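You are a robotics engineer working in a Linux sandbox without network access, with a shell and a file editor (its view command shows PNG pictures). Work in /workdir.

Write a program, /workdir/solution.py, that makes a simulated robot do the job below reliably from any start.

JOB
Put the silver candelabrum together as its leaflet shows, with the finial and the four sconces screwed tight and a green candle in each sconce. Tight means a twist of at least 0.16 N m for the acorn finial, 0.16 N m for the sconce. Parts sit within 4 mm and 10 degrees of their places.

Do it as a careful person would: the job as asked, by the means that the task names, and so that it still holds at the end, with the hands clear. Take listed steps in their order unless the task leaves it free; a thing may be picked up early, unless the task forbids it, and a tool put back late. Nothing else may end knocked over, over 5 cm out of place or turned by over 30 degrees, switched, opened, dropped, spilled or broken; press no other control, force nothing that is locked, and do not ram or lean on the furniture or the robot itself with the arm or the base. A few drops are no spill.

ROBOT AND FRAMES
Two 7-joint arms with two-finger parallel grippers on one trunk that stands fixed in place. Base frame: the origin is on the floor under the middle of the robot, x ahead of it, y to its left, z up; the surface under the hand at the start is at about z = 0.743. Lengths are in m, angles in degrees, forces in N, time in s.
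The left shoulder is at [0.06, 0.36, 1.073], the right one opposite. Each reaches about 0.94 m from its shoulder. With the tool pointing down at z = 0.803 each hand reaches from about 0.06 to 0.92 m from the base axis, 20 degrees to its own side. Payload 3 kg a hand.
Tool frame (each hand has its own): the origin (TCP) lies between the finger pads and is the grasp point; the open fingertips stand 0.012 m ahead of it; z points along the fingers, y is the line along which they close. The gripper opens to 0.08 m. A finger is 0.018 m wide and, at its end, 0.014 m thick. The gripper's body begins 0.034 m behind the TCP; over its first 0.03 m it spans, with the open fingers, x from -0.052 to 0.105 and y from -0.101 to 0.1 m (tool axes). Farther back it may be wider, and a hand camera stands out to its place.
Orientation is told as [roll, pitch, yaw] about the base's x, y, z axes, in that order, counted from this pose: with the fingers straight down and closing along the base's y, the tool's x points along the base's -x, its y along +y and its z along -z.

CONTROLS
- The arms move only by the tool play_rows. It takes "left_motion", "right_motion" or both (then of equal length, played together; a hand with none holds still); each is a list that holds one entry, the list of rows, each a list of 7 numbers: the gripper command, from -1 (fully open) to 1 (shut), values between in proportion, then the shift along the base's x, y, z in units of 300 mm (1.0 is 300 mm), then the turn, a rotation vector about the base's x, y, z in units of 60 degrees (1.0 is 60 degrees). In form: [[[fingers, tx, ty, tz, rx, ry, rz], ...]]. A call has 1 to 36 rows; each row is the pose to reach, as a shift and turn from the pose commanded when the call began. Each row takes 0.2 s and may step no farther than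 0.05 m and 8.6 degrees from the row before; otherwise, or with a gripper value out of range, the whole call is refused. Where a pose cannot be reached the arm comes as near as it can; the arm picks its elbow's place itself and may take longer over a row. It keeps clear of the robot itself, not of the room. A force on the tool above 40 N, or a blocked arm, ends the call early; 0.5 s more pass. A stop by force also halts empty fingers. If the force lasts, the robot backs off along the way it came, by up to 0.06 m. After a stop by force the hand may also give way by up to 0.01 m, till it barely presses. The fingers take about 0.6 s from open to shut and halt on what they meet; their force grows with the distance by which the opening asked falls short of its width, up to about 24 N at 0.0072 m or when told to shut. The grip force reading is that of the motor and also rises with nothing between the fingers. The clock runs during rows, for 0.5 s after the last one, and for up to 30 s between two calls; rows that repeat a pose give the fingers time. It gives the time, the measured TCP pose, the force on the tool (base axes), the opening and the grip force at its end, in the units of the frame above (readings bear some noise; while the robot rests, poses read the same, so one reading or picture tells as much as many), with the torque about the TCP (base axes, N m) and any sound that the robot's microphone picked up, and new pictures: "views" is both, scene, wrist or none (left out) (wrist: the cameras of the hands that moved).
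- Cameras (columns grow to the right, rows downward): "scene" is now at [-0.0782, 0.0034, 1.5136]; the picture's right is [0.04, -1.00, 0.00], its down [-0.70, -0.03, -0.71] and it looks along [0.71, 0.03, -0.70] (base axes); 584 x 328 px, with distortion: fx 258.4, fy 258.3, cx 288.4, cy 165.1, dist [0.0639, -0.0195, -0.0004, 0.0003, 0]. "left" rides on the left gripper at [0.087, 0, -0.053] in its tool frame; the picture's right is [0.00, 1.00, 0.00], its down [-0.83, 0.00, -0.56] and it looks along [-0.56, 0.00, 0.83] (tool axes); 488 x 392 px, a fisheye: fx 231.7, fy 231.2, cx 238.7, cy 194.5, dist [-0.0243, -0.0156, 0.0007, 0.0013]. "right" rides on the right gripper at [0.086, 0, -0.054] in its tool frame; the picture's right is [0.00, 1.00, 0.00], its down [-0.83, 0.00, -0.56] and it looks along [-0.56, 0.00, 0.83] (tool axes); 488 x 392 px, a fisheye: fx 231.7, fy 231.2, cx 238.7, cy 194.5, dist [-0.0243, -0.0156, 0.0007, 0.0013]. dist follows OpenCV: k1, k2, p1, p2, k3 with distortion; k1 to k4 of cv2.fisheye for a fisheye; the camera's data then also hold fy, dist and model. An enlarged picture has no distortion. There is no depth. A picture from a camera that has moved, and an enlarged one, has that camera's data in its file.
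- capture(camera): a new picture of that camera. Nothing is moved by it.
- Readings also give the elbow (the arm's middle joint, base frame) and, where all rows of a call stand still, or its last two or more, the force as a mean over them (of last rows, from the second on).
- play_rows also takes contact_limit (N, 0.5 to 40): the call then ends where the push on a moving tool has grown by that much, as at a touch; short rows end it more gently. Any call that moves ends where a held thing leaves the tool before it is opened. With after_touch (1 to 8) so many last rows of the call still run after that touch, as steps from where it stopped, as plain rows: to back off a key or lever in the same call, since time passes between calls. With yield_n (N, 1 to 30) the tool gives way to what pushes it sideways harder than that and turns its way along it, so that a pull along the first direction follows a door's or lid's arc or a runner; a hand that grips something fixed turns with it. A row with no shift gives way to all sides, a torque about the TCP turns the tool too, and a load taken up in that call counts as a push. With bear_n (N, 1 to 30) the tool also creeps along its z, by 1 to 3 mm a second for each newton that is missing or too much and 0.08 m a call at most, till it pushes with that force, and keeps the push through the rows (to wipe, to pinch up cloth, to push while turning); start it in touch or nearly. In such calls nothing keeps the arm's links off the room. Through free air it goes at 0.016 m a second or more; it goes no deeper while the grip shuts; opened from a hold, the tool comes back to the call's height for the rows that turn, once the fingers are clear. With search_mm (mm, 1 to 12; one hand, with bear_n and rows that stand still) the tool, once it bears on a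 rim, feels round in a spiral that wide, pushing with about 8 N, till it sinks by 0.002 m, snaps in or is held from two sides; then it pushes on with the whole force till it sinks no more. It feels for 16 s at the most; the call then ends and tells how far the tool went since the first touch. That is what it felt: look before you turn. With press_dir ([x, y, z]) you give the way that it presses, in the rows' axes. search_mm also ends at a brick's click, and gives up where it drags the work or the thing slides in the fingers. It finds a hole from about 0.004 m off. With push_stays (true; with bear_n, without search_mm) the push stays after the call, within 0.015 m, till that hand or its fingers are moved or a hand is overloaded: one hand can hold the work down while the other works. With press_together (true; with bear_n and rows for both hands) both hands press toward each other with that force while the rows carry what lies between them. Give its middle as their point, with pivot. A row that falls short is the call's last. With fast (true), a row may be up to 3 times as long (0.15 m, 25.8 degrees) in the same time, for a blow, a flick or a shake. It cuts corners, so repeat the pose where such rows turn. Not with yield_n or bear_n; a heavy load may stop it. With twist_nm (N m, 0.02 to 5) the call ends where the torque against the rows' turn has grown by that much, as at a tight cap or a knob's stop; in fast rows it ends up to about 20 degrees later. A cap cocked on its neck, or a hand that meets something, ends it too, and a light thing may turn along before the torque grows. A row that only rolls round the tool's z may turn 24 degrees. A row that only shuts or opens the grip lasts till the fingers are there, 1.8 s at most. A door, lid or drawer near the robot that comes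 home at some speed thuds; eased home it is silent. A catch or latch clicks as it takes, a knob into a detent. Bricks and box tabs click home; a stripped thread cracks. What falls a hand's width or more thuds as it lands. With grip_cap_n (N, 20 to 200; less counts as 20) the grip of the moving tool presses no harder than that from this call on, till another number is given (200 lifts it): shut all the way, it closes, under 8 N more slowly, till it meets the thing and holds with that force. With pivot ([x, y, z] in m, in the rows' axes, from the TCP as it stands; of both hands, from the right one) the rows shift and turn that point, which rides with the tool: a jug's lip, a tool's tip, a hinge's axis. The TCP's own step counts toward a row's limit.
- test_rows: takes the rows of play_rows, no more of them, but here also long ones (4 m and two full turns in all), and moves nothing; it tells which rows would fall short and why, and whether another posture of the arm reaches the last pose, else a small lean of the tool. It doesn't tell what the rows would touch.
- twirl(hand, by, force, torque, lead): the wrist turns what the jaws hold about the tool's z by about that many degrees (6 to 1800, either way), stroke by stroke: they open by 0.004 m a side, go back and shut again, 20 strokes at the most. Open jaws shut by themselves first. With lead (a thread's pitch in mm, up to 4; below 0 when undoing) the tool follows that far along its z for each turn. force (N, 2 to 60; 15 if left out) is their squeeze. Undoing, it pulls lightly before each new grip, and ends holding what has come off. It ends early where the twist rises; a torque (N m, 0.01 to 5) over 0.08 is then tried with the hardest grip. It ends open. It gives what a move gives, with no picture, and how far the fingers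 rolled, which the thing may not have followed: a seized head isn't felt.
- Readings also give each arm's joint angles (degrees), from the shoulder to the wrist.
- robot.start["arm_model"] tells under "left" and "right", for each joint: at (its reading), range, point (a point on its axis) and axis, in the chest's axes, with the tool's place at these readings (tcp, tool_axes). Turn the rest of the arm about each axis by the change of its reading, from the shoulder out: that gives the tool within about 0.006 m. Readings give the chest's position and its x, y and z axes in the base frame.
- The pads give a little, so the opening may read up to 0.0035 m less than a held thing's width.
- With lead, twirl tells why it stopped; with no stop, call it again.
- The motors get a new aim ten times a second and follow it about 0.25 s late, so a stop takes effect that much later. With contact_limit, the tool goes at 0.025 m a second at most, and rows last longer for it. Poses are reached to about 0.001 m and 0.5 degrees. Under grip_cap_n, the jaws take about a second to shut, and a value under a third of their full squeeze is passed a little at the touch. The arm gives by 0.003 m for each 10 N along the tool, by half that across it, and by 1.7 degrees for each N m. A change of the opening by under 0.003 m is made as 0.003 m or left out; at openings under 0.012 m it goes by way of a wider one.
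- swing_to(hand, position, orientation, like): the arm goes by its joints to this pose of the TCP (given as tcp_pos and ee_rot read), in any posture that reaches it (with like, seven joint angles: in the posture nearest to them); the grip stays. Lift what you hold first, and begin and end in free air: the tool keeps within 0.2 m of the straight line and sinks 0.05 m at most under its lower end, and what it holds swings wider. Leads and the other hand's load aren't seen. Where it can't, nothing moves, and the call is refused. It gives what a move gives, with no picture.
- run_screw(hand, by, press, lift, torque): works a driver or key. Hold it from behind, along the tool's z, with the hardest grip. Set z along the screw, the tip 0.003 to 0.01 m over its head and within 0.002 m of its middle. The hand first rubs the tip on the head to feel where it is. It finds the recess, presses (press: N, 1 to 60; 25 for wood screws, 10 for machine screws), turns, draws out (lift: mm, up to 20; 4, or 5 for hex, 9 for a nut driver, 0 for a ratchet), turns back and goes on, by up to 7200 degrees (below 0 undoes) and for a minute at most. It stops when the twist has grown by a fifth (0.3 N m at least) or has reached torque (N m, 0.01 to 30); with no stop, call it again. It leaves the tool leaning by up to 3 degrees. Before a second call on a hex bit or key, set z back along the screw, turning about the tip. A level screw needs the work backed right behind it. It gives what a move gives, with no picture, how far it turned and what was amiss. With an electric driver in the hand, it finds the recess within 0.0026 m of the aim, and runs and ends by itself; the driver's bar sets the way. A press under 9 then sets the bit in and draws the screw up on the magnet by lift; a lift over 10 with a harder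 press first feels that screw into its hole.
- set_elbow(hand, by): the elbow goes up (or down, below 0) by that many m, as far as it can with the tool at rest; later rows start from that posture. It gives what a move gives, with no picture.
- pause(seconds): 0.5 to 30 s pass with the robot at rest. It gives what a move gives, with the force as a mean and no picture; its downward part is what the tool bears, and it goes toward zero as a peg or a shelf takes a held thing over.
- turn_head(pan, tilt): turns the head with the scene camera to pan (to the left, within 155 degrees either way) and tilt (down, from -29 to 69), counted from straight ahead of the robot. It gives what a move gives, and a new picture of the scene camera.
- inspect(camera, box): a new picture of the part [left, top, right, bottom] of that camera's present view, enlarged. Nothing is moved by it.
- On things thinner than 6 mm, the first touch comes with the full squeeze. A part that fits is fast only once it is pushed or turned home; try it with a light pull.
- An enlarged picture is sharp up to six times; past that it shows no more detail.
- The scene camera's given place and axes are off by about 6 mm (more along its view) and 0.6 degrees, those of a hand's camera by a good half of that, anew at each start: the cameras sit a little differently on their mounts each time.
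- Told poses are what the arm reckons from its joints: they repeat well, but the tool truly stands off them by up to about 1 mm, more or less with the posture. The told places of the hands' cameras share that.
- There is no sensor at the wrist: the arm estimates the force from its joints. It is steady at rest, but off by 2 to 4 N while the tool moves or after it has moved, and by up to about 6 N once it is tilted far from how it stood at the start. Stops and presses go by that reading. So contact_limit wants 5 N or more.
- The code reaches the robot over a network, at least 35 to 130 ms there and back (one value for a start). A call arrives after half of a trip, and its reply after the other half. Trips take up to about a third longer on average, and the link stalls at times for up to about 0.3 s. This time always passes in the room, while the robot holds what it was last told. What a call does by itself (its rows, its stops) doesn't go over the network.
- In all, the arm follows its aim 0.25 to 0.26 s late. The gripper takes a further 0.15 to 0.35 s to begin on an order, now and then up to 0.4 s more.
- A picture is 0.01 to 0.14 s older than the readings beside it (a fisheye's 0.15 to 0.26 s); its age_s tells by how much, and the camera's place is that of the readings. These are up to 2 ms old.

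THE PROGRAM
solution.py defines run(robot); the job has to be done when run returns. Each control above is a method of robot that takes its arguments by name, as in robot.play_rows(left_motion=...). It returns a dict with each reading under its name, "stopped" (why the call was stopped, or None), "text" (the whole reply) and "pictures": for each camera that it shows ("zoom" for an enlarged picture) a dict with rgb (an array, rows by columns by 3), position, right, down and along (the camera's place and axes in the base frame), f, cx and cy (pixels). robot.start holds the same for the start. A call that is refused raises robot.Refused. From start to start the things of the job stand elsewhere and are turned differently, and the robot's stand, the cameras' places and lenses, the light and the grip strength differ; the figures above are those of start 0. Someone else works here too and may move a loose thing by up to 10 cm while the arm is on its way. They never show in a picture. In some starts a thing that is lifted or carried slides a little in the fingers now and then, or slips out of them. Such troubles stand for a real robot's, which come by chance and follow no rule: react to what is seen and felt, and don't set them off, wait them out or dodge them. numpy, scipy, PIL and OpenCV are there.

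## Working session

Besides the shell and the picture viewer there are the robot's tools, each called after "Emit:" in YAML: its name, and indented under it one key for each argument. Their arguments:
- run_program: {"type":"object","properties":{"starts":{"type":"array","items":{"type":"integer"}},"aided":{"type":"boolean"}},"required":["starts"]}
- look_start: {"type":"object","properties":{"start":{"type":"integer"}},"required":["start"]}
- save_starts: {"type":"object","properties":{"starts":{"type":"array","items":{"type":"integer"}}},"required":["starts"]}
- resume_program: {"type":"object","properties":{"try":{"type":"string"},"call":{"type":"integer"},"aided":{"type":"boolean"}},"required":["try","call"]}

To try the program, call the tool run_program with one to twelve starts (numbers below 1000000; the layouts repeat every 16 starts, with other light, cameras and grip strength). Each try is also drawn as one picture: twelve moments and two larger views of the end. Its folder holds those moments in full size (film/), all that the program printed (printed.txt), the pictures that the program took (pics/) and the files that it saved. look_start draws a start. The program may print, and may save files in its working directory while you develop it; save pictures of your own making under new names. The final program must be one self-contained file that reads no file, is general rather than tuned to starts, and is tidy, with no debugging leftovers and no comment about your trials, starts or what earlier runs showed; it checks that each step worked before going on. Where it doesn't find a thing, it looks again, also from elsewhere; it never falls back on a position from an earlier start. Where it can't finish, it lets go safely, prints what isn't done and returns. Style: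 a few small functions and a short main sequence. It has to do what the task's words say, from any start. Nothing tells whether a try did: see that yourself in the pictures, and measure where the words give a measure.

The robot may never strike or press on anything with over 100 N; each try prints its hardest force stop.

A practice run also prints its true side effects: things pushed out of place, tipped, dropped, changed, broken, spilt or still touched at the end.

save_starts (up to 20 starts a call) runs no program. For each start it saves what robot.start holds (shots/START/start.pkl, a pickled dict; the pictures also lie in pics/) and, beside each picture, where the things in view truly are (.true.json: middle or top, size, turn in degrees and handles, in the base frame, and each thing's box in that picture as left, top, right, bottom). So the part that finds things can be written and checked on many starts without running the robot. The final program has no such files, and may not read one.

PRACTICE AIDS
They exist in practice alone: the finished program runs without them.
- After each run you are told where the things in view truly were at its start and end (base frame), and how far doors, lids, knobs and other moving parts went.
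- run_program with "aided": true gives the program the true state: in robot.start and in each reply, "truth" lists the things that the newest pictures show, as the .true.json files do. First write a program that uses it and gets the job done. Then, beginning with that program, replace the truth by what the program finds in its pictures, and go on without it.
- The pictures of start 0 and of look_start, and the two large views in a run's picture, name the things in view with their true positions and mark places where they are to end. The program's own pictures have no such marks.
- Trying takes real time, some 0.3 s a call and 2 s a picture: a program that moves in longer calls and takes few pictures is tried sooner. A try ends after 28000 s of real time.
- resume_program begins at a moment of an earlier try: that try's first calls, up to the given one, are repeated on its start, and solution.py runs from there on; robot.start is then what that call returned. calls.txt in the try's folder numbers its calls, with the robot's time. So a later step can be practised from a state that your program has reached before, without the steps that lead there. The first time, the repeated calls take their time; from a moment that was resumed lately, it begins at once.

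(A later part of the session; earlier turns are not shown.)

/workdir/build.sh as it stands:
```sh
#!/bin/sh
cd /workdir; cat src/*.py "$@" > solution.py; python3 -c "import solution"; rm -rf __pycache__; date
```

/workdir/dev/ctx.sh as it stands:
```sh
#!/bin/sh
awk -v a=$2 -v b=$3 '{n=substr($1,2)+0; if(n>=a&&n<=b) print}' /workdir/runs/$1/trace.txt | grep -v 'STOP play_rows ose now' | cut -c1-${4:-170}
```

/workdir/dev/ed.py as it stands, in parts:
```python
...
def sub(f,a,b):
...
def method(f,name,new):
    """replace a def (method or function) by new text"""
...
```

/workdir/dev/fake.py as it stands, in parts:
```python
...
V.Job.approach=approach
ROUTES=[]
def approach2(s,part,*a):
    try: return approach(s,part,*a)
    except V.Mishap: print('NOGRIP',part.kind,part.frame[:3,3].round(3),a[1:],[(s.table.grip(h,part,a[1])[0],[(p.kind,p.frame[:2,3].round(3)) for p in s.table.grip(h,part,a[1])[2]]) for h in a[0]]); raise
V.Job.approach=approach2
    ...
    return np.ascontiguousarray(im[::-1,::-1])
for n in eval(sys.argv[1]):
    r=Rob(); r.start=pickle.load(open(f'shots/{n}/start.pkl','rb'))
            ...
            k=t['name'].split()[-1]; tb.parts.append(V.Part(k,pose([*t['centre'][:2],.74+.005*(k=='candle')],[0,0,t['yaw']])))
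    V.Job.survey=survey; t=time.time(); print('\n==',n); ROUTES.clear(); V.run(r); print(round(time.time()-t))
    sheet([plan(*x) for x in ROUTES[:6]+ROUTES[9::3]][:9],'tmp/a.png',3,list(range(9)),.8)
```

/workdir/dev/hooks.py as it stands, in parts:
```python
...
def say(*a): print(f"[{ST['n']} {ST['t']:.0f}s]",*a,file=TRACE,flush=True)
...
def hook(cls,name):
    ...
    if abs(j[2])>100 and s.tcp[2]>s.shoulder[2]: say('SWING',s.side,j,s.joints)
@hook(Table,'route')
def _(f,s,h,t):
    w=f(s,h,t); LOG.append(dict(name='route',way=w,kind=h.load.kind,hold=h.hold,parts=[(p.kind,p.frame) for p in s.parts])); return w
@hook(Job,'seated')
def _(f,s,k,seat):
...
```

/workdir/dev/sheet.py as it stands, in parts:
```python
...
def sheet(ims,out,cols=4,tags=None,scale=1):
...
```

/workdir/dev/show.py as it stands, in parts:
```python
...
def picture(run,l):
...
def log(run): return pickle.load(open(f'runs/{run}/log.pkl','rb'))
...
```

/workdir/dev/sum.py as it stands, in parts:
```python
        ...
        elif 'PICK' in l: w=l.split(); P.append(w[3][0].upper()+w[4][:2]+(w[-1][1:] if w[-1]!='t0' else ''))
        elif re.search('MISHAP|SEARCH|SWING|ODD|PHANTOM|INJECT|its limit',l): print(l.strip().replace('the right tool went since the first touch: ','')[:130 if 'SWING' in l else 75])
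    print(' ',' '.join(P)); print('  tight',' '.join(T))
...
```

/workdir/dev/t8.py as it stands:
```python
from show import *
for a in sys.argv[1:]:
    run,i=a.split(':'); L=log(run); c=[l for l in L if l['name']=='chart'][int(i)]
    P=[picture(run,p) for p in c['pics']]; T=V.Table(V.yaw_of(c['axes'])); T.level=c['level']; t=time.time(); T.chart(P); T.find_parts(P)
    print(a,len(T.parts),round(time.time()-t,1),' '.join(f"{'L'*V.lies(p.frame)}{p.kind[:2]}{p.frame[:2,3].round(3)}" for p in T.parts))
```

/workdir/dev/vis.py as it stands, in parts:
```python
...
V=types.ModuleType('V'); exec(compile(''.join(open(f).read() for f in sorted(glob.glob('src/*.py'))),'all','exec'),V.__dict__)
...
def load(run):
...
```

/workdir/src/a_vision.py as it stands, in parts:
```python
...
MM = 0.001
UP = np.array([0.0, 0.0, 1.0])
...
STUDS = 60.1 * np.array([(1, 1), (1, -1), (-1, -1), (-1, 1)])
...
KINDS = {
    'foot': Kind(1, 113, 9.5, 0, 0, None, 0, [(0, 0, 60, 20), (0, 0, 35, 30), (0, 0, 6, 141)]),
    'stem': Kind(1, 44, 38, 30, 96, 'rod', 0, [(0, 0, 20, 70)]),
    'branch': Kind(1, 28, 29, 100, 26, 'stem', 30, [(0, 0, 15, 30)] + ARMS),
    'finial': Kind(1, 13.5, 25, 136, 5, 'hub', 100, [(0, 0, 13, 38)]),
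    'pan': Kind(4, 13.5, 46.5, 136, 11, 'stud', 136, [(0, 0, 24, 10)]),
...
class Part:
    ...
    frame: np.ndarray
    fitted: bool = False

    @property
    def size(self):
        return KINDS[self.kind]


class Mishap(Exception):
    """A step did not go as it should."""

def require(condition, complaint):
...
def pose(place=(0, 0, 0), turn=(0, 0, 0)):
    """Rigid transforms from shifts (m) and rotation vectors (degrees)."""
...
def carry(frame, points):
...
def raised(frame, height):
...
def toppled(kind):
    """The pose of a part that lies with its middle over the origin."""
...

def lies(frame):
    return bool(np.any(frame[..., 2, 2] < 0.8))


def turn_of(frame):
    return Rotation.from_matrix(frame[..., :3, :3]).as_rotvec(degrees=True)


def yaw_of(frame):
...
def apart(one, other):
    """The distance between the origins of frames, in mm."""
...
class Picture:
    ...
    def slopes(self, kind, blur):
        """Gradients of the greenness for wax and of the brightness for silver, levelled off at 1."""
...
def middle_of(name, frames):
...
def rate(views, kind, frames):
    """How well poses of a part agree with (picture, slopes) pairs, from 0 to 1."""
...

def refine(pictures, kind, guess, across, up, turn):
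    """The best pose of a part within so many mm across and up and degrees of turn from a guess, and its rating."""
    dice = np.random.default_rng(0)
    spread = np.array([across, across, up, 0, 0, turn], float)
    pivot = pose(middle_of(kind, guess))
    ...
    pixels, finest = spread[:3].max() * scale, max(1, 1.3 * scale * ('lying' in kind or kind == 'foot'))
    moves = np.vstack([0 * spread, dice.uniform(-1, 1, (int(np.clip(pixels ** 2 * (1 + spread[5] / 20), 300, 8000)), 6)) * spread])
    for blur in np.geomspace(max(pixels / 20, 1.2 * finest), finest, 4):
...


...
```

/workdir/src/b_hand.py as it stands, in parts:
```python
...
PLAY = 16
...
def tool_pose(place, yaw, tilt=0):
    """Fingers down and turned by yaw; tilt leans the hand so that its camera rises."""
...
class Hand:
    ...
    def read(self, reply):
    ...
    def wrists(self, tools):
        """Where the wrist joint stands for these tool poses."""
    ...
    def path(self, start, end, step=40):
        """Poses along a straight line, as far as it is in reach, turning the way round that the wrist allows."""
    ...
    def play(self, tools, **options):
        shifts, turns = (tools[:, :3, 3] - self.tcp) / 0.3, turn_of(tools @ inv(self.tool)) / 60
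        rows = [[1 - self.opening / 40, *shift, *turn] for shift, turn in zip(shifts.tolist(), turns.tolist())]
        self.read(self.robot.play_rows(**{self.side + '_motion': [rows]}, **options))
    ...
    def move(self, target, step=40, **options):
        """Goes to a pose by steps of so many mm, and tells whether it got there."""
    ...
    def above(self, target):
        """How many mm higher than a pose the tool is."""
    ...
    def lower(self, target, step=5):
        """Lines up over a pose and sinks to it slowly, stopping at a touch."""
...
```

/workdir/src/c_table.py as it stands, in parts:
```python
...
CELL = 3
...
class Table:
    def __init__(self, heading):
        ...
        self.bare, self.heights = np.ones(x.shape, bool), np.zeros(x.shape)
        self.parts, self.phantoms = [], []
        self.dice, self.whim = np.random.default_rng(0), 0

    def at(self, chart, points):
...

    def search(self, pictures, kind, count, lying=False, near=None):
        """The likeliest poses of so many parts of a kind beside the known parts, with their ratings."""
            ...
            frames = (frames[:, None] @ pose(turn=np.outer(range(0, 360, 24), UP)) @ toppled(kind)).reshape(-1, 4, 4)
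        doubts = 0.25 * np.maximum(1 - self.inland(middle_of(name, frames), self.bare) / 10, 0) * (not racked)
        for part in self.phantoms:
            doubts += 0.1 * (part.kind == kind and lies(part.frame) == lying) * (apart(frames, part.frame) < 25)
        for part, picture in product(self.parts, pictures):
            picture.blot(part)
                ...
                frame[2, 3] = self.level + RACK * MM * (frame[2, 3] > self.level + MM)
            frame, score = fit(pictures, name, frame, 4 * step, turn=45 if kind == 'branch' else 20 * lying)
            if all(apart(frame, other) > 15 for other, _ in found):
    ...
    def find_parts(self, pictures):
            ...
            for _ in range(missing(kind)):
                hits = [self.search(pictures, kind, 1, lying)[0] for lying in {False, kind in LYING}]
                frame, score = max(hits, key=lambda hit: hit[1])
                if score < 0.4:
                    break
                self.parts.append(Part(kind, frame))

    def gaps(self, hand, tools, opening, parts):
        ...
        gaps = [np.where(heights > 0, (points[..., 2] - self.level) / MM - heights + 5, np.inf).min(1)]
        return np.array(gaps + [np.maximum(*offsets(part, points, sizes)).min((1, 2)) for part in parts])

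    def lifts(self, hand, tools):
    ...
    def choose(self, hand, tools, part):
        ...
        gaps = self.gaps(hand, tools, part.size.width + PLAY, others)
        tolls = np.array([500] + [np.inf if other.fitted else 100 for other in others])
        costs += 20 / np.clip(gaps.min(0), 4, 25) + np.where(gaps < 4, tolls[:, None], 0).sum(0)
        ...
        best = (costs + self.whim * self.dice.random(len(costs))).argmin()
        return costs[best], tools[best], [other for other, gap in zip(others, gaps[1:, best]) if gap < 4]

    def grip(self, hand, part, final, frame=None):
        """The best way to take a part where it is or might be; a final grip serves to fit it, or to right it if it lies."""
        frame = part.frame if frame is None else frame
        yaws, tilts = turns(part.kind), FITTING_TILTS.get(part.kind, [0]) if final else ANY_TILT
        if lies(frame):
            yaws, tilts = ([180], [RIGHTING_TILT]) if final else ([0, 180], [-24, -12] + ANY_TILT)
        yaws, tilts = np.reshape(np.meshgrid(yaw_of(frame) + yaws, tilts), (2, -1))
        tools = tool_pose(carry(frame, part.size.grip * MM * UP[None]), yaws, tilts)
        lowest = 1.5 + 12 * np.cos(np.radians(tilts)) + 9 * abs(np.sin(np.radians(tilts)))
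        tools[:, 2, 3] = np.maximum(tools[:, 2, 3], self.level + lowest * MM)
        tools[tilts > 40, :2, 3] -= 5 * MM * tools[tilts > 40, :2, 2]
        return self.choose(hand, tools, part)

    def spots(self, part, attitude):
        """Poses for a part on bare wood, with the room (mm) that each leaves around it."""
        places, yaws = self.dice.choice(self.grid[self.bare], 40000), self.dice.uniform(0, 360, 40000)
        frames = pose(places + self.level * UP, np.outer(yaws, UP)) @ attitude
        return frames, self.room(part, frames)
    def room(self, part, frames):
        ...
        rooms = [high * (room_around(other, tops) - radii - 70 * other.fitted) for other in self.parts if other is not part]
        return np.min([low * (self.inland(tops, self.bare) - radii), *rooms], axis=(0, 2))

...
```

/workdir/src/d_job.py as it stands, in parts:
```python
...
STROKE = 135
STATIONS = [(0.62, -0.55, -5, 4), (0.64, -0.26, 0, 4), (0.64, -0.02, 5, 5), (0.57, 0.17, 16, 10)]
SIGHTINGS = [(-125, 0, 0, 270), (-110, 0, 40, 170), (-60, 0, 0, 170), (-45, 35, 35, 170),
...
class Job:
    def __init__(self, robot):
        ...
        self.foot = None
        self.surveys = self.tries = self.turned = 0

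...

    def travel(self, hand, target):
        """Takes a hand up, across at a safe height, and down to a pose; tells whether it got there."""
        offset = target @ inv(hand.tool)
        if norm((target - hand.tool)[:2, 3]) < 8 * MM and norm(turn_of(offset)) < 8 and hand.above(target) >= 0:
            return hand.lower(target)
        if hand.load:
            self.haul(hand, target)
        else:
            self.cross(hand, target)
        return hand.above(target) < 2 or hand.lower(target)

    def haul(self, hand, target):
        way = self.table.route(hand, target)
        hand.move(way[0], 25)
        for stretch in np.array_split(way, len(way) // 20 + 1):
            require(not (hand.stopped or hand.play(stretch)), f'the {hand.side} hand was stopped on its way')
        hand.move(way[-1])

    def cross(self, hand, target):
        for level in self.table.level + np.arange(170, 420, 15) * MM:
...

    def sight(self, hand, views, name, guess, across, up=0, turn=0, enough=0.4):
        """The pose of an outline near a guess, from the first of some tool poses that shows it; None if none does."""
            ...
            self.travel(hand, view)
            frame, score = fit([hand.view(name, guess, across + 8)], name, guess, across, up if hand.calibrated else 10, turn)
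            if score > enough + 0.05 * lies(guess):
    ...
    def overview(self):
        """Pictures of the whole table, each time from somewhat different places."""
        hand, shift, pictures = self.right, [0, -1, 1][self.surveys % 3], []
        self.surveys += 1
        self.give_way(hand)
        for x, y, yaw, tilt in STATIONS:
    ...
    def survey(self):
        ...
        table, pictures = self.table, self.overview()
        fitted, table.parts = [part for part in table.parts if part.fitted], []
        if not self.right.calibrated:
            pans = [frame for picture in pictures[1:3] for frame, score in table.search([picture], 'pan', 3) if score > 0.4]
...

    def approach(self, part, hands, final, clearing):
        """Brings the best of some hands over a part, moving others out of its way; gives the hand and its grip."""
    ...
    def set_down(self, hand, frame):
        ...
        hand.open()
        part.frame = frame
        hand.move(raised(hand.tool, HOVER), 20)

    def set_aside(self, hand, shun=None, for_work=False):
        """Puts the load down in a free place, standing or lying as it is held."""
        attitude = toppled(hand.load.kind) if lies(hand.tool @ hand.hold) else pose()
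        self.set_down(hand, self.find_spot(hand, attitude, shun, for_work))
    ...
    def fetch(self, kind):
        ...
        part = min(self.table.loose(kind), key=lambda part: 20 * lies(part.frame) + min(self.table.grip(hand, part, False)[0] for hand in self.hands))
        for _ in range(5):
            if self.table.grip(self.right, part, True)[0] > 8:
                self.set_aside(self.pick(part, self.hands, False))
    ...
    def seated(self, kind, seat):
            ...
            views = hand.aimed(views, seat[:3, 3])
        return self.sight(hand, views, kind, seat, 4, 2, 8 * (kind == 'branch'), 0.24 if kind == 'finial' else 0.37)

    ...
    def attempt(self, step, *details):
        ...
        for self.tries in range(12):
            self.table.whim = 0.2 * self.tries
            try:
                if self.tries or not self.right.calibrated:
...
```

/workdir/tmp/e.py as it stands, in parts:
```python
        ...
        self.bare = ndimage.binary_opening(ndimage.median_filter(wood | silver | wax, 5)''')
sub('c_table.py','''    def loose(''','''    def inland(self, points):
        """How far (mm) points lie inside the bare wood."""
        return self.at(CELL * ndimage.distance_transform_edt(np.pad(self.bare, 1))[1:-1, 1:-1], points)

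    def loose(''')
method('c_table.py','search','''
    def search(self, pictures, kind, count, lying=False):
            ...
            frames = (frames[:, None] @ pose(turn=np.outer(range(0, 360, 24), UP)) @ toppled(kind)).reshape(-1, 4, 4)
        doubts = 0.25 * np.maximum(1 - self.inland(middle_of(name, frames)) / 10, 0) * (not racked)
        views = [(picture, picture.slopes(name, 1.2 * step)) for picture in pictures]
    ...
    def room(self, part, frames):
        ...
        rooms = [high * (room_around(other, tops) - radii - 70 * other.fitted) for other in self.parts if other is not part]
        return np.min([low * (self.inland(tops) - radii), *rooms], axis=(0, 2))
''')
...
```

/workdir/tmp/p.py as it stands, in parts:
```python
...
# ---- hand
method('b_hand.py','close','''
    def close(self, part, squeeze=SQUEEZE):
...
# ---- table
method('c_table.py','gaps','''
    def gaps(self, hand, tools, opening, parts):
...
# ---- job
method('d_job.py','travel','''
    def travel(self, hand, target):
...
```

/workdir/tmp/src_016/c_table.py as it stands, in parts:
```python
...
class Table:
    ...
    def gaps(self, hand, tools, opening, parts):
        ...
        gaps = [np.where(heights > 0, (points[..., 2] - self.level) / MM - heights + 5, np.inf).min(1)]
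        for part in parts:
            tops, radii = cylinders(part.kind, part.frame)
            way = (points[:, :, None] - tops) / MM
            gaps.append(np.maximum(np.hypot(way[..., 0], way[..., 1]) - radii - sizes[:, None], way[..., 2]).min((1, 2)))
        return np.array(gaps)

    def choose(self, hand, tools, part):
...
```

```bash
cd /workdir && dev/ctx.sh 033_start3 78 200 130 | grep -vE 'SURVEY|SPOT|STOP' | head -32; dev/ctx.sh 033_start3 314 400 130 | grep -E 'ODD|PHAN'; dev/ctx.sh 033_start118 43 150 130 | grep -vE 'SURVEY|SPOT|STOP' | head -30;  python3 dev/charts.py 033_start3:2,8 033_start118:1,5 033_start8:4 033_start111:2
```

```text
[78 181s] MISHAP the foot has slipped
[90 197s] ODD foot [0.666, -0.044] z 77 tilt 8 standing #24
[90 197s] ODD branch [0.846, 0.205] z 21 tilt 0 missed #24
[90 197s] ODD pan [0.633, -0.084] z 4 tilt 0 missed #24
[90 197s] ODD pan [0.705, -0.1] z 4 tilt 0 missed #24
[92 230s]   #25 foot 0.48 d [-1.6 -1.6  0. ] 0.0 err [ 0.5 -9.1 -6.9] tilt 8
[92 230s] PICK right foot [ 0.666 -0.053  0.858] y-12 t0
[94 234s]   SHORT right [ 0.666 -0.053  0.864] [ 0.5  0.1 41. ] [-0.4 -0.2 -0.1] [22.1, 33.4, 5.3, 96.2, -3.4, 50.3, 13.6]
[94 234s] MISHAP the hand met something over the foot
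[106 250s] ODD foot [0.666, -0.044] z 77 tilt 8 standing #29
[106 250s] ODD pan [0.633, -0.084] z 4 tilt 0 missed #29
[106 250s] ODD pan [0.705, -0.1] z 4 tilt 0 missed #29
[108 280s]   #30 foot 0.50 d [-0.  -0.3  0. ] 0.0 err [ 1.1 -8.6 -6.9] tilt 8
[108 280s] PICK right foot [ 0.667 -0.053  0.858] y3 t0
[110 284s]   SHORT right [ 0.667 -0.053  0.864] [-0.2 -0.1 40.9] [-0.1  0.  -0.1] [17.2, 34.0, 11.2, 95.7, -8.0, 51.1, 1.5]
[110 284s] MISHAP the hand met something over the foot
[122 301s] ODD foot [0.666, -0.044] z 77 tilt 8 missed #34
[122 301s] ODD pan [0.633, -0.084] z 4 tilt 0 missed #34
[122 301s] MISHAP no foot is found
[132 345s] ODD foot [0.666, -0.044] z 77 tilt 8 standing #38
[132 345s] ODD branch [0.846, 0.205] z 21 tilt 0 missed #38
[132 345s] ODD pan [0.633, -0.084] z 4 tilt 0 missed #38
[132 345s] ODD pan [0.705, -0.1] z 4 tilt 0 missed #38
[134 377s]   #39 foot 0.48 d [-0.9  0.5  0. ] 0.0 err [ 0.7 -7.3 -6.9] tilt 8
[134 377s] PICK right foot [ 0.667 -0.051  0.858] y18 t0
[153 411s]   #40 foot 0.62 d [ 9.  -0.9  0. ] 0.0 err [ 0.6 -0.1  0.1] tilt 0
[158 421s]   #41 stem 0.87 d [-2.1  4.4 -0.4] 0.0 err [-1.1  4.5  0.1] tilt 0
[158 421s] PICK left stem [0.662 0.17  0.789] y3 t0
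[179 460s]   #42 stem 0.83 d [-0.6 -0.7  0. ] 0.0 err [ 0.2 -0.3  0.6] tilt 0
[179 460s] PICK right stem [0.642 0.107 0.789] y-1 t0
[190 483s]   #43 rod 0.64 d [-0.4  0.2  0. ] 45.0 err [0.2 0.1 0.1] tilt 0
[197 504s] INSERT stem [-24.    6.7   9.4] [-0.3, 1.4, 1.3] w 37.7
[330 766s] ODD finial [0.717, -0.109] z 16 tilt 81 missed #62
[345 813s] ODD finial [0.717, -0.109] z 16 tilt 81 missed #68
[359 859s] ODD finial [0.717, -0.109] z 16 tilt 81 missed #74
[359 859s] PHANTOM Lfinial [ 0.905 -0.445]
[373 907s] ODD finial [0.717, -0.109] z 16 tilt 81 missed #80
[387 956s] ODD finial [0.717, -0.109] z 16 tilt 81 missed #86
[387 956s] PHANTOM Lfinial [ 0.899 -0.446]
[43 91s] MISHAP the foot has slipped
[50 108s] SWING right [-163.9, 83.8, 117.3, 113.4, -71.5, 115.8, 13.7] [15.2, -82.1, -63.5, 113.5, -70.4, 114.3, 13.5]
[61 121s] ODD foot [0.504, -0.58] z 77 tilt 7 standing #17
[61 121s] ODD pan [0.48, -0.635] z 5 tilt 0 missed #17
[61 121s] ODD finial [0.65, -0.265] z 19 tilt 0 missed #17
[61 121s] PHANTOM Lfinial [ 0.764 -0.661]
[64 155s]   #18 foot 0.48 d [0.7 0.7 0. ] 0.0 err [-3.4 -6.7 -6.4] tilt 7
[64 155s] PICK right foot [ 0.501 -0.587  0.845] y5 t0
[66 159s]   SHORT right [ 0.501 -0.587  0.851] [ 0.3 -0.1 40.6] [-0.1  0.  -0.4] [-48.9, 9.0, 21.2, 138.2, -5.7, 33.6, -1.1]
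[66 159s] MISHAP the hand met something over the foot
[79 176s] ODD foot [0.504, -0.58] z 77 tilt 7 standing #22
[79 176s] ODD pan [0.48, -0.635] z 5 tilt 0 missed #22
[82 210s]   #23 foot 0.44 d [-0.2  0.9  0. ] 0.0 err [-3.8 -7.2 -6.4] tilt 7
[82 210s] PICK right foot [ 0.5   -0.587  0.845] y-10 t0
[84 214s]   SHORT right [ 0.5   -0.587  0.851] [-0.5  0.2 40.5] [-0.4 -0.2  0.3] [-27.2, 8.2, -0.2, 138.6, 0.6, 33.0, 9.9]
[84 214s] MISHAP the hand met something over the foot
[98 231s] ODD foot [0.504, -0.58] z 77 tilt 7 standing #27
[98 231s] ODD pan [0.48, -0.635] z 5 tilt 0 missed #27
[100 264s]   #28 foot 0.46 d [0.2 0.7 0. ] 0.0 err [-3.8 -7.2 -6.4] tilt 7
[100 264s] PICK right foot [ 0.5   -0.587  0.845] y5 t0
[102 268s]   SHORT right [ 0.5   -0.587  0.851] [-0.1 -0.3 40.5] [0. 0. 0.] [-33.5, 8.3, 6.0, 138.3, -1.6, 33.4, -3.8]
[102 268s] MISHAP the hand met something over the foot
[114 284s] ODD foot [0.504, -0.58] z 77 tilt 7 standing #32
[114 284s] ODD pan [0.48, -0.635] z 5 tilt 0 missed #32
[114 284s] ODD finial [0.65, -0.265] z 19 tilt 0 missed #32
[114 284s] PHANTOM Lfinial [ 0.76  -0.667]
[116 317s]   #33 foot 0.46 d [0.9 1.3 0. ] 0.0 err [-3.  -5.9 -6.4] tilt 7
[116 317s] PICK right foot [ 0.501 -0.586  0.845] y35 t0
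[124 332s] INJECT foot [ 0.442 -0.627  0.849]
[125 333s] MISHAP the foot has slipped
```

View /workdir/tmp/a.png

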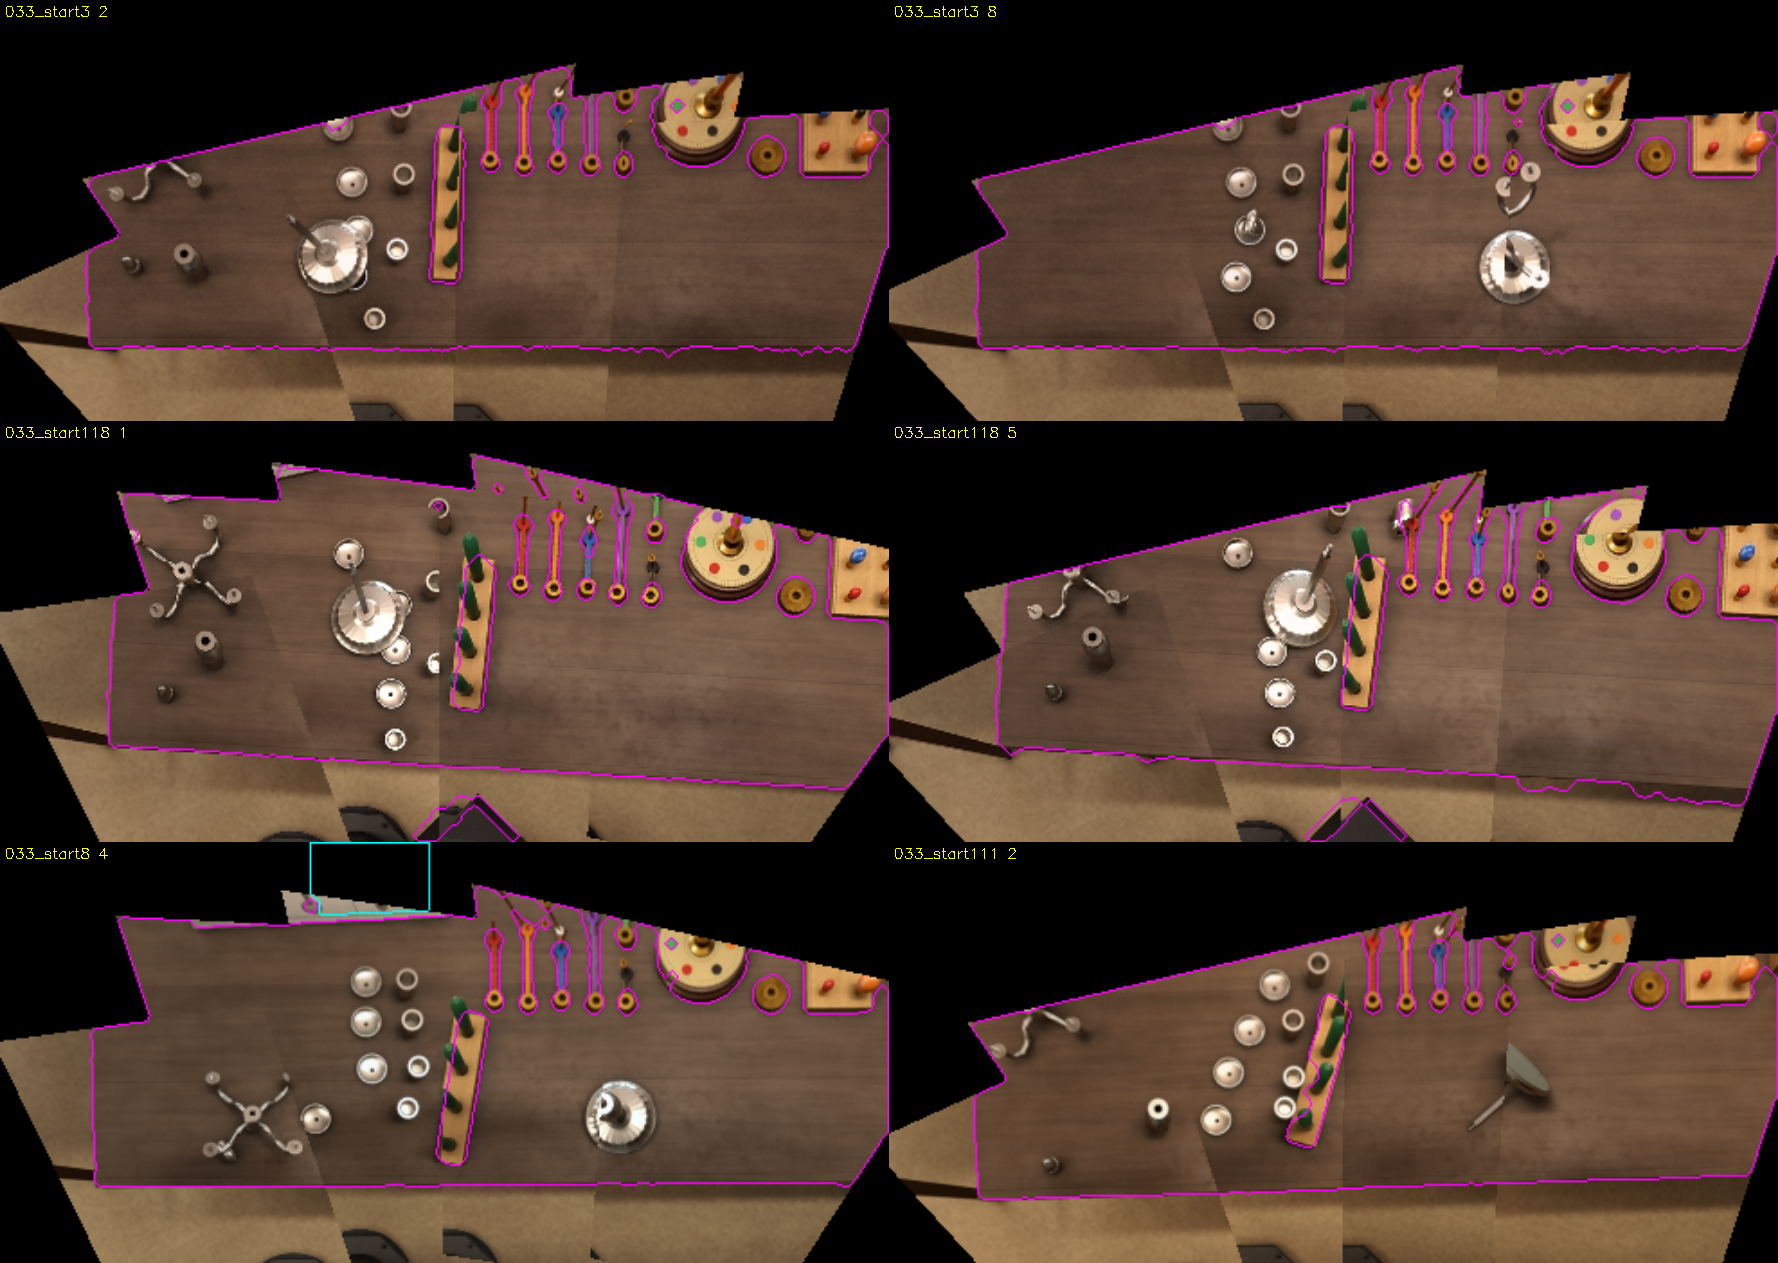

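```bash
cd /workdir && cp -r src tmp/src_033 && python3 - <<'E'
import sys; sys.path.insert(0,'dev')
from ed import *
method('c_table.py','lifts',''); method('c_table.py','route',''); method('c_table.py','offsets','')
method('d_job.py','haul',''); method('d_job.py','cross','')
method('c_table.py','inland','''
    def inland(self, points):
        """How far (mm) points lie inside the bare wood."""
        return self.at(CELL * ndimage.distance_transform_edt(np.pad(self.bare, 1))[1:-1, 1:-1], points)
''')
sub('c_table.py',"self.inland(middle_of(name, frames), self.bare)","self.inland(middle_of(name, frames))")
sub('c_table.py',"self.inland(tops, self.bare)","self.inland(tops)")
sub('c_table.py',"""        return np.array(gaps + [np.maximum(*offsets(part, points, sizes)).min((1, 2)) for part in parts])
""","""        for part in parts:
            tops, radii = cylinders(part.kind, part.frame)
            x, y, z = np.moveaxis(points[:, :, None] - tops, 3, 0) / MM
            gaps.append(np.maximum(np.hypot(x, y) - radii - sizes[:, None], z).min((1, 2)))
        return np.array(gaps)
""")
method('d_job.py','travel','''
    def travel(self, hand, target):
        """Takes a hand up, across at a safe height, and down to a pose; tells whether it got there."""
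        turn = norm(turn_of(target @ inv(hand.tool)))
        if norm((target - hand.tool)[:2, 3]) < 8 * MM and turn < 8 and hand.above(target) >= 0:
            return hand.lower(target)
        lowest, margin, step = (50, 28, 25) if hand.load else (170, 18, 40)
        for level in self.table.level + np.arange(lowest, 420, 15) * MM:
            ends = [raised(end, max(level - end[2, 3], 0) / MM) for end in (hand.tool, target)]
            if self.clearance(hand, hand.path(*ends, 20)) > margin:
                break
        for end in ends:
            if not np.allclose(end, hand.tool, atol=MM):
                hand.move(end, step)
                require(not hand.stopped, f'the {hand.side} hand was stopped on its way')
            if not hand.load:
                hand.unwind()
        return hand.above(target) < 2 or hand.lower(target)
''')
sub('d_job.py',"STATIONS = [(0.62, -0.55, -5, 4), (0.64, -0.26, 0, 4), (0.64, -0.02, 5, 5), (0.57, 0.17, 16, 10)]","STATIONS = [(0.62, -0.55, -5, 0), (0.64, -0.26, 0, -2), (0.64, -0.02, 5, -3), (0.6, 0.18, 16, -7)]")
E
cat > dev/t14.py <<'E'
from show import *
from numpy.linalg import norm
src=open('src/a_vision.py').read(); i=src.index('def refine'); j=src.index('def fit')
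exec(src[i:j].replace('def refine(pictures, kind, guess, across, up, turn)','def refine2(pictures, kind, guess, across, up, turn, lean)').replace('up, 0, 0, turn','up, lean, lean, turn').replace('(1 + spread[5] / 20)','(1 + spread[3:].sum() / 20)'),V.__dict__)
tilt=lambda f:np.degrees(np.arccos(min(1,f[2,2])))
for a in ['033_start8:36','033_start3:25','033_start3:30','033_start118:18','033_start118:23','033_start8:35','033_start8:29']:
    run,n=a.split(':'); l=[l for l in log(run) if l.get('no')==int(n)][-1]; p=picture(run,l); k=l['name']
    t=[t for t in l['truth'] if t['name'].endswith(k)][0]; print(a,k,round(l['score'],2),t['tilt'],end=' | ')
    for up,lean in((10,0),(10,15)):
        f,s=V.refine2([p],k,V.raised(l['guess'],8),14,up,20*(k=='branch'),lean); c=V.carry(f,V.UP[None]*{'foot':.0705,'branch':.022}[k])[0]
        print(round(s,2),((c-t['centre'])*1e3).round(),round(tilt(f)),end=' | ')
    print()
for a in ['033_start8:4:branch','033_start8:5:branch','033_start8:6:branch','033_start118:5:foot','033_start118:6:foot','033_start118:7:foot']:
    run,i,k=a.split(':'); L=log(run); c=[l for l in L if l['name']=='chart'][int(i)]
    P=[picture(run,p) for p in c['pics']]; T=V.Table(V.yaw_of(c['axes'])); T.level=c['level']; T.chart(P)
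    print(a,end=' ')
    for dz in(0,.01):
        T.level=c['level']+dz
        for f,s in T.search(P,k,2): 
            g,u=V.refine2(P,k,f,10,10,45*(k=='branch'),15); print(f[:2,3].round(3),round(s,2),'>',round(u,2),round(tilt(g)),end=' | ')
    print()
E
python3 dev/t14.py; grep 'ODD foot' runs/033_start118/trace.txt | tail -1
```

```text
033_start8:36 branch 0.28 15 | 0.33 [ 3. -1. -3.] 0 | 0.66 [ 0. -1. -1.] 15 | 
033_start3:25 foot 0.48 8 | 0.51 [ 0. -9. -4.] 0 | 0.62 [ 1.  0. -0.] 9 | 
033_start3:30 foot 0.5 8 | 0.52 [ 1. -9. -5.] 0 | 0.62 [-1.  1. -1.] 9 | 
033_start118:18 foot 0.48 7 | 0.52 [-4. -7. -3.] 0 | 0.63 [ 1. -3. -1.] 6 | 
033_start118:23 foot 0.44 7 | 0.51 [-4. -7. -3.] 0 | 0.61 [ 2. -2. -1.] 7 | 
033_start8:35 branch 0.78 0 | 0.78 [-0.  0.  3.] 0 | 0.72 [-0.  0.  3.] 1 | 
033_start8:29 foot 0.56 0 | 0.56 [ 0. -0. -0.] 0 | 0.58 [ 1.  1. -1.] 1 | 
033_start8:4:branch [0.645 0.105] 0.39 > 0.54 12 | [0.952 0.155] 0.22 > 0.24 7 | [0.642 0.102] 0.43 > 0.71 15 | [ 0.882 -0.54 ] 0.28 > 0.28 2 | 
033_start8:5:branch [0.646 0.105] 0.37 > 0.52 12 | [ 0.89  -0.527] 0.24 > 0.37 8 | [0.643 0.102] 0.41 > 0.67 15 | [ 0.881 -0.523] 0.32 > 0.32 4 | 
033_start8:6:branch [0.645 0.105] 0.38 > 0.66 14 | [ 0.909 -0.404] 0.24 > 0.36 19 | [0.642 0.103] 0.41 > 0.64 15 | [ 0.777 -0.158] 0.24 > 0.29 13 | 
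033_start118:5:foot [ 0.455 -0.648] 0.37 > 0.62 8 | [ 0.485 -0.882] 0.19 > 0.24 17 | [ 0.453 -0.645] 0.45 > 0.62 9 | [ 0.618 -0.664] 0.2 > 0.27 21 | 
033_start118:6:foot [ 0.455 -0.648] 0.34 > 0.61 8 | [ 0.813 -0.478] 0.24 > 0.31 10 | [ 0.453 -0.645] 0.47 > 0.61 8 | [ 0.804 -0.477] 0.25 > 0.29 4 | 
033_start118:7:foot [ 0.455 -0.648] 0.35 > 0.58 6 | [ 0.792 -0.358] 0.19 > 0.19 0 | [ 0.453 -0.645] 0.44 > 0.58 10 | [ 0.277 -1.062] 0.2 > 0.2 0 | 
[209 626s] ODD foot [0.446, -0.647] z 78 tilt 8 missed #61
```

```bash
cd /workdir && python3 - <<'E'
import sys; sys.path.insert(0,'dev')
from ed import *
sub('a_vision.py','''    fitted: bool = False

    @property
    def size(self):
        return KINDS[self.kind]
''','''    fitted: bool = False
    waiting: bool = False  # for other parts to be moved out of the way
    endwise: bool = False  # to be gripped by its ends, as it lies

    @property
    def size(self):
        size, length = KINDS[self.kind], KINDS[self.kind].bulk[0][3]
        return size._replace(grip=length / 2, width=length) if self.endwise else size
''')
sub('a_vision.py','''def lies(frame):
    return bool(np.any(frame[..., 2, 2] < 0.8))
''','''def lies(frame):
    return bool(np.any(frame[..., 2, 2] < 0.7))


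def attitude_of(kind, frame):
    """The pose at the origin of a part that stands or lies, as it does in this frame."""
    return toppled(kind) if lies(frame) else pose()
''')
method('a_vision.py','refine','''
def refine(pictures, name, guess, across, up=0, turn=0, lean=0):
    """The best pose of an outline within so many mm and degrees from a guess, and its rating."""
    dice = np.random.default_rng(0)
    spread = np.array([across, across, up, lean, lean, turn], float)
    pivot = pose(middle_of(name, guess))
    scale = MM * pictures[0].f / norm(pivot[:3, 3] - pictures[0].camera[:3, 3])
    pixels, finest = max(across, up) * scale, max(1, 1.3 * scale * ('lying' in name or name == 'foot'))
    count = int(np.clip(pixels ** 2 * (1 + turn / 20) * (1 + lean), 300, 8000))
    moves = np.vstack([0 * spread, dice.uniform(-1, 1, (count, 6)) * spread])
    for blur in np.geomspace(max(pixels / 20, 1.2 * finest), finest, 4):
        views = [(picture, picture.slopes(name, blur)) for picture in pictures]
        for _ in range(3):
            frames = pivot @ pose(moves[:, :3] * MM, moves[:, 3:]) @ inv(pivot) @ guess
            scores = rate(views, name, frames)
            best = np.argsort(-scores)[:20]
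            steps = moves[best] - moves[best[0]]
            steps = np.vstack([steps, dice.normal(size=(300, 20)) @ steps * dice.uniform(0, 0.3, (300, 1))])
            moves = np.clip(moves[best[0]] + steps, -spread, spread)
    return frames[best[0]], scores[best[0]]
''')
method('a_vision.py','fit','''
def fit(pictures, name, guess, across, up=0, turn=0, propped=False):
    """Refines a guess. A lying part is also tried end for end, and one that may be propped on something askew."""
    guesses = [guess]
    if lies(guess):
        attitude = toppled(name.split()[-1])
        guesses.append(guess @ inv(attitude) @ pose(turn=180 * UP) @ attitude)
    hits = [refine(pictures, name, guess, across, up, turn) for guess in guesses]
    if propped:
        askew = [refine(pictures, name, raised(frame, 5), 12, 8, turn, 16) for frame, _ in hits]
        hits += [(frame, score - 0.09) for frame, score in askew]
    return max(hits, key=lambda hit: hit[1])
''')
sub('b_hand.py',"rows = [[1 - self.opening / 40, *shift, *turn] for","grip = max(1 - self.opening / 40, -1)\n        rows = [[grip, *shift, *turn] for")
sub('c_table.py','''        self.parts, self.phantoms = [], []
        self.dice, self.whim = np.random.default_rng(0), 0
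''','''        self.parts, self.former, self.phantoms = [], [], []
        self.dice, self.whim, self.propped = np.random.default_rng(0), 0, False
''')
sub('c_table.py','''        for part in self.phantoms:
            doubts += 0.1 * (part.kind == kind and lies(part.frame) == lying) * (apart(frames, part.frame) < 25)
''','''        for part in {*self.former, *self.phantoms}:
            if part.kind == kind and lies(part.frame) == lying:
                doubts[apart(frames, part.frame) < 20] += 0.1 if part in self.phantoms else -0.1 * (not lying)
''')
sub('c_table.py',"frame, score = fit(pictures, name, frame, 4 * step, turn=45 if kind == 'branch' else 20 * lying)","frame, score = fit(pictures, name, frame, 4 * step, 0, 45 if kind == 'branch' else 20 * lying, propped)")
sub('c_table.py',"def search(self, pictures, kind, count, lying=False, near=None):","def search(self, pictures, kind, count, lying=False, propped=False, near=None):")
sub('c_table.py',"self.search(pictures, kind, 1, lying)[0]","self.search(pictures, kind, 1, lying, self.propped)[0]")
sub('c_table.py','''                if score < 0.4:
                    break
''','''                if score < 0.4:
                    self.phantoms = [part for part in self.phantoms if part.kind != kind]
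                    break
''')
sub('c_table.py',"[np.inf if other.fitted else 100 for other in others]","[np.inf if other.fitted else 500 if other.waiting else 100 for other in others]")
sub('c_table.py',"        return costs[best], tools[best], [other for other, gap in zip(others, gaps[1:, best]) if gap < 4]","        blockers = [other for other, gap in zip(others, gaps[1:, best]) if gap < 4 and not other.waiting]\n        return costs[best], tools[best], blockers")
method('c_table.py','grip','''
    def grip(self, hand, part, final, frame=None):
        """The best way to take a part where it is or might be; a final grip serves to fit it, or to right it."""
        frame = part.frame if frame is None else frame
        attitude = attitude_of(part.kind, frame)
        yaws, tilts = turns(part.kind), FITTING_TILTS.get(part.kind, [0]) if final else ANY_TILT
        if lies(frame) and final:
            yaws, tilts = [180], [RIGHTING_TILT]
        elif lies(frame):
            yaws, tilts = [90, 270] if part.endwise else [0, 180], [-24, -12] + ANY_TILT
        yaws, tilts = np.reshape(np.meshgrid(yaws, tilts), (2, -1))
        tools = tool_pose(carry(attitude, part.size.grip * MM * UP[None]), yaws, tilts)
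        lowest = 1.5 + 12 * np.cos(np.radians(tilts)) + 9 * abs(np.sin(np.radians(tilts)))
        tools[:, 2, 3] = np.maximum(tools[:, 2, 3], lowest * MM)
        tools[tilts > 40, :2, 3] -= 5 * MM * tools[tilts > 40, :2, 2]
        return self.choose(hand, frame @ inv(attitude) @ tools, part)
''')
sub('d_job.py',"self.surveys = self.tries = self.turned = 0","self.tries = self.turned = 0")
sub('d_job.py','''[0, -1, 1][self.surveys % 3], []
        self.surveys += 1
''','''self.table.dice.uniform(-1, 1) * bool(self.tries), []
''')
sub('d_job.py',"def sight(self, hand, views, name, guess, across, up=0, turn=0, enough=0.4):","def sight(self, hand, views, name, guess, across, up=0, turn=0, propped=False, enough=0.4):")
sub('d_job.py',"across, up if hand.calibrated else 10, turn)","across, up, turn, propped)")
sub('d_job.py',"8 * (kind == 'branch'), 0.24 if","8 * (kind == 'branch'), enough=0.24 if")
sub('d_job.py',"        fitted, table.parts = [part for part in table.parts if part.fitted], []\n","        table.former, table.parts = table.parts, []\n        fitted = [part for part in table.former if part.fitted]\n")
method('d_job.py','approach','''
    def approach(self, part, hands, final):
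        """Brings the best of some hands over a part, moving others out of its way; gives the hand and its grip."""
        for _ in range(8):
            (cost, tool, blockers), hand = min(((self.table.grip(hand, part, final), hand) for hand in hands),
                                               key=lambda way: way[0][0] + 0.4 * (way[1] is self.left))
            require(cost < np.inf, f'there is no way to grip the {part.kind}')
            if blockers:
                part.waiting = True
                self.set_aside(self.pick(blockers[0], self.hands, False), shun=hand.wrists(tool[None])[0])
                part.waiting = False
                continue
            before, part.frame = part.frame, self.locate(hand, part, raised(tool, HOVER))
            if apart(before, part.frame) < 5 and norm(turn_of(inv(before) @ part.frame)) < 12:
                return hand, part.frame @ inv(before) @ tool
        raise Mishap(f'the {part.kind} does not stay in its place')

    def locate(self, hand, part, hover):
        """Measures a loose part's pose from close by; the left camera only confirms that the part is still there."""
        lying = lies(part.frame)
        name = 'lying ' * lying + part.kind
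        middle = middle_of(name, part.frame)
        if lying:
            hover = raised(tool_pose(hover[:3, 3], yaw_of(hover)), 40)
        views = [hover, hand.aimed(hover, middle)][::-1 if lying else 1]
        self.give_way(hand)
        hand.opening = part.size.width + PLAY
        seen = self.sight(hand, views, name, part.frame, 12, 0 if hand.calibrated else 10,
                          45 if lying else 15 * (name == 'branch'), self.table.propped)
        if seen is None:
            self.table.phantoms.append(part)
            raise Mishap(f'the {part.kind} is not seen where it is expected')
        return seen if hand.calibrated else pose(middle - middle_of(name, seen)) @ seen
''')
method('d_job.py','pick','''
    def pick(self, part, hands, final):
        hand, tool = self.approach(part, hands, final)
        require(self.travel(hand, raised(tool, 6)), f'the hand met something over the {part.kind}')
        hand.lower(tool, 2)
        hand.close(part)
        hand.load, hand.hold = part, inv(hand.tool) @ part.frame
        hand.hold[1, 3] = -hand.hold[1, 2] * part.size.grip * MM  # The fingers centre what they grip.
        hand.move(raised(hand.tool, 25), 10)
        return hand
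''')
sub('d_job.py',"        part.frame = frame\n        hand.move(raised(hand.tool, HOVER), 20)","        part.frame, part.endwise = frame, False\n        hand.move(raised(hand.tool, HOVER), 20)")
sub('d_job.py',"attitude = toppled(hand.load.kind) if lies(hand.tool @ hand.hold) else pose()","attitude = attitude_of(hand.load.kind, hand.tool @ hand.hold)")
sub('d_job.py','''        for _ in range(5):
            if self.table.grip(self.right, part, True)[0] > 8:''','''        part.endwise = lies(part.frame) and kind != 'candle' and self.tries % 3 == 2
        for _ in range(5):
            if part.endwise or self.table.grip(self.right, part, True)[0] > 8:''')
sub('d_job.py',"            self.table.whim = 0.2 * self.tries\n","            self.table.whim, self.table.propped = 0.2 * self.tries, self.tries in (3, 6, 9, 10)\n")
E
cat > dev/e12.py <<'E'
@hook(Hand,'play')
def _(f,s,tools,**k):
    dice=ST.setdefault('dice',np.random.default_rng(int(s.lens['rgb'].sum())))
    if not s.load: ST['left']=None
    elif ST.get('left') is None: ST['left']=.07+dice.exponential(.2) if dice.random()<dict(foot=.12,stem=.25,branch=.25,finial=.5).get(s.load.kind,.4)*(.3 if ST.get('tries') else 1) else 99
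    if s.load and not k:
        d=np.cumsum(norm(np.diff(np.vstack([s.tcp,tools[:,:3,3]]),axis=0),axis=1))
        if d[-1]>ST['left']:
            i=max(np.argmax(d>ST['left'])-1,0); tools=np.vstack([tools[:i+4],[tools[:i+4][-1]]*3])[:36]; ST['left']=99
            shifts,turns=(tools[:,:3,3]-s.tcp)/0.3,turn_of(tools@inv(s.tool))/60
            rows=[[max(-1,1-(s.gripped+5 if j>=i else s.opening)/40),*a,*b] for j,(a,b) in enumerate(zip(shifts.tolist(),turns.tolist()))]
            s.read(s.robot.play_rows(**{s.side+'_motion':[rows]})); say('INJECT',s.load.kind,(tools[i+1]@s.hold)[:3,3].round(3)); tools=s.tool[None]
        ST['left']-=d[-1]
    return f(s,tools,**k)
def _t(s,h,p):
    if h.load: h.open()
Job.tighten=_t
@hook(Job,'fetch')
def _(f,s,k): ST['tries']=s.tries; return f(s,k)
def _run(robot):
    import builtins; global print
    print=lambda *a,**k:'file' in k and builtins.print(*a,**k)
    job=Job(robot); bad=[]
    def do(k,stud=(0,0)):
        ok=job.attempt(job.mount,k,stud)
        if not ok: bad.append(k); say('FAILED',k)
        return ok
    if job.attempt(job.place_foot) and do('stem') and do('branch'):
        do('finial'); S=STUDS
        for k in('pan','sconce','candle'): S=[s for s in S if do(k,s)]
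    builtins.print('failed',bad,job.foot is not None)
E
sed -i 's/INJECT|its/INJECT|FAILED|its/' dev/sum.py; sed -i "s/s.table.grip(h,part,a\[1\])/s.table.grip(h,part,a[1])/" dev/fake.py; python3 dev/fake.py '[12,6,15]' && ./build.sh dev/hooks.py dev/e12.py
```

```text
Traceback (most recent call last):
  File "/workdir/dev/fake.py", line 32, in <module>
    rt=V.Table.route
       ^^^^^^^^^^^^^
AttributeError: type object 'Table' has no attribute 'route'
```

```bash
cd /workdir && python3 - <<'E'
s=open('dev/fake.py').read()
i=s.index('ROUTES=[]'); j=s.index('for n in eval')
s=s[:i]+s[j:]; s=s.replace(" ROUTES.clear();",""); s=s[:s.index('    sheet([plan')]
open('dev/fake.py','w').write(s)
s=open('dev/hooks.py').read()
i=s.index("@hook(Table,'route')"); j=s.index("@hook(Job,'seated')")
open('dev/hooks.py','w').write(s[:i]+s[j:])
E
python3 dev/fake.py '[12,6,15]' && ./build.sh dev/hooks.py dev/e12.py; sed -i 's/T.chart(P); T.find_parts/T.chart(P); T.propped=True; T.find_parts/' dev/t8.py; python3 dev/t8.py 033_start8:4 033_start118:5
```

```text
== 12
R:fo R:st L:br R:br L:fi R:fi R:pa R:pa R:pa R:pa R:pa R:pa R:sc R:sc R:sc R:sc R:ca R:ca R:ca R:ca The candelabrum is complete.
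5

== 6
R:fo R:st R:br R:fi R:pa R:pa R:pa R:pa R:sc R:sc R:sc R:sc R:sc R:ca R:ca R:ca R:ca The candelabrum is complete.
4

== 15
R:fo R:st L:br R:br L:fi R:fi R:pa R:pa L:pa R:pa R:sc L:pa R:pa R:sc R:sc R:sc R:ca R:sc R:sc R:ca R:ca R:ca R:ca The candelabrum is complete.
6
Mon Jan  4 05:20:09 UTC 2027
033_start8:4 15 57.9 fo[ 0.613 -0.509] pa[ 0.639 -0.003] pa[ 0.715 -0.099] pa[ 0.792 -0.094] pa[ 0.857 -0.097] sc[ 0.643 -0.15 ] sc[ 0.776 -0.164] sc[ 0.705 -0.17 ] sc[ 0.838 -0.16 ] ca[ 0.759 -0.265] ca[ 0.584 -0.227] ca[ 0.7   -0.253] ca[ 0.642 -0.24 ] br[0.635 0.102] st[ 0.748 -0.733]
033_start118:5 14 49.8 pa[ 0.385 -0.526] pa[ 0.594 -0.642] pa[ 0.441 -0.565] sc[ 0.33  -0.476] sc[ 0.364 -0.604] sc[ 0.514 -0.788] br[ 0.748 -0.433] st[ 0.632 -0.361] ca[ 0.404 -0.762] ca[ 0.367 -0.714] ca[ 0.295 -0.619] ca[ 0.331 -0.667] fi[ 0.649 -0.266] fo[ 0.455 -0.645]
```

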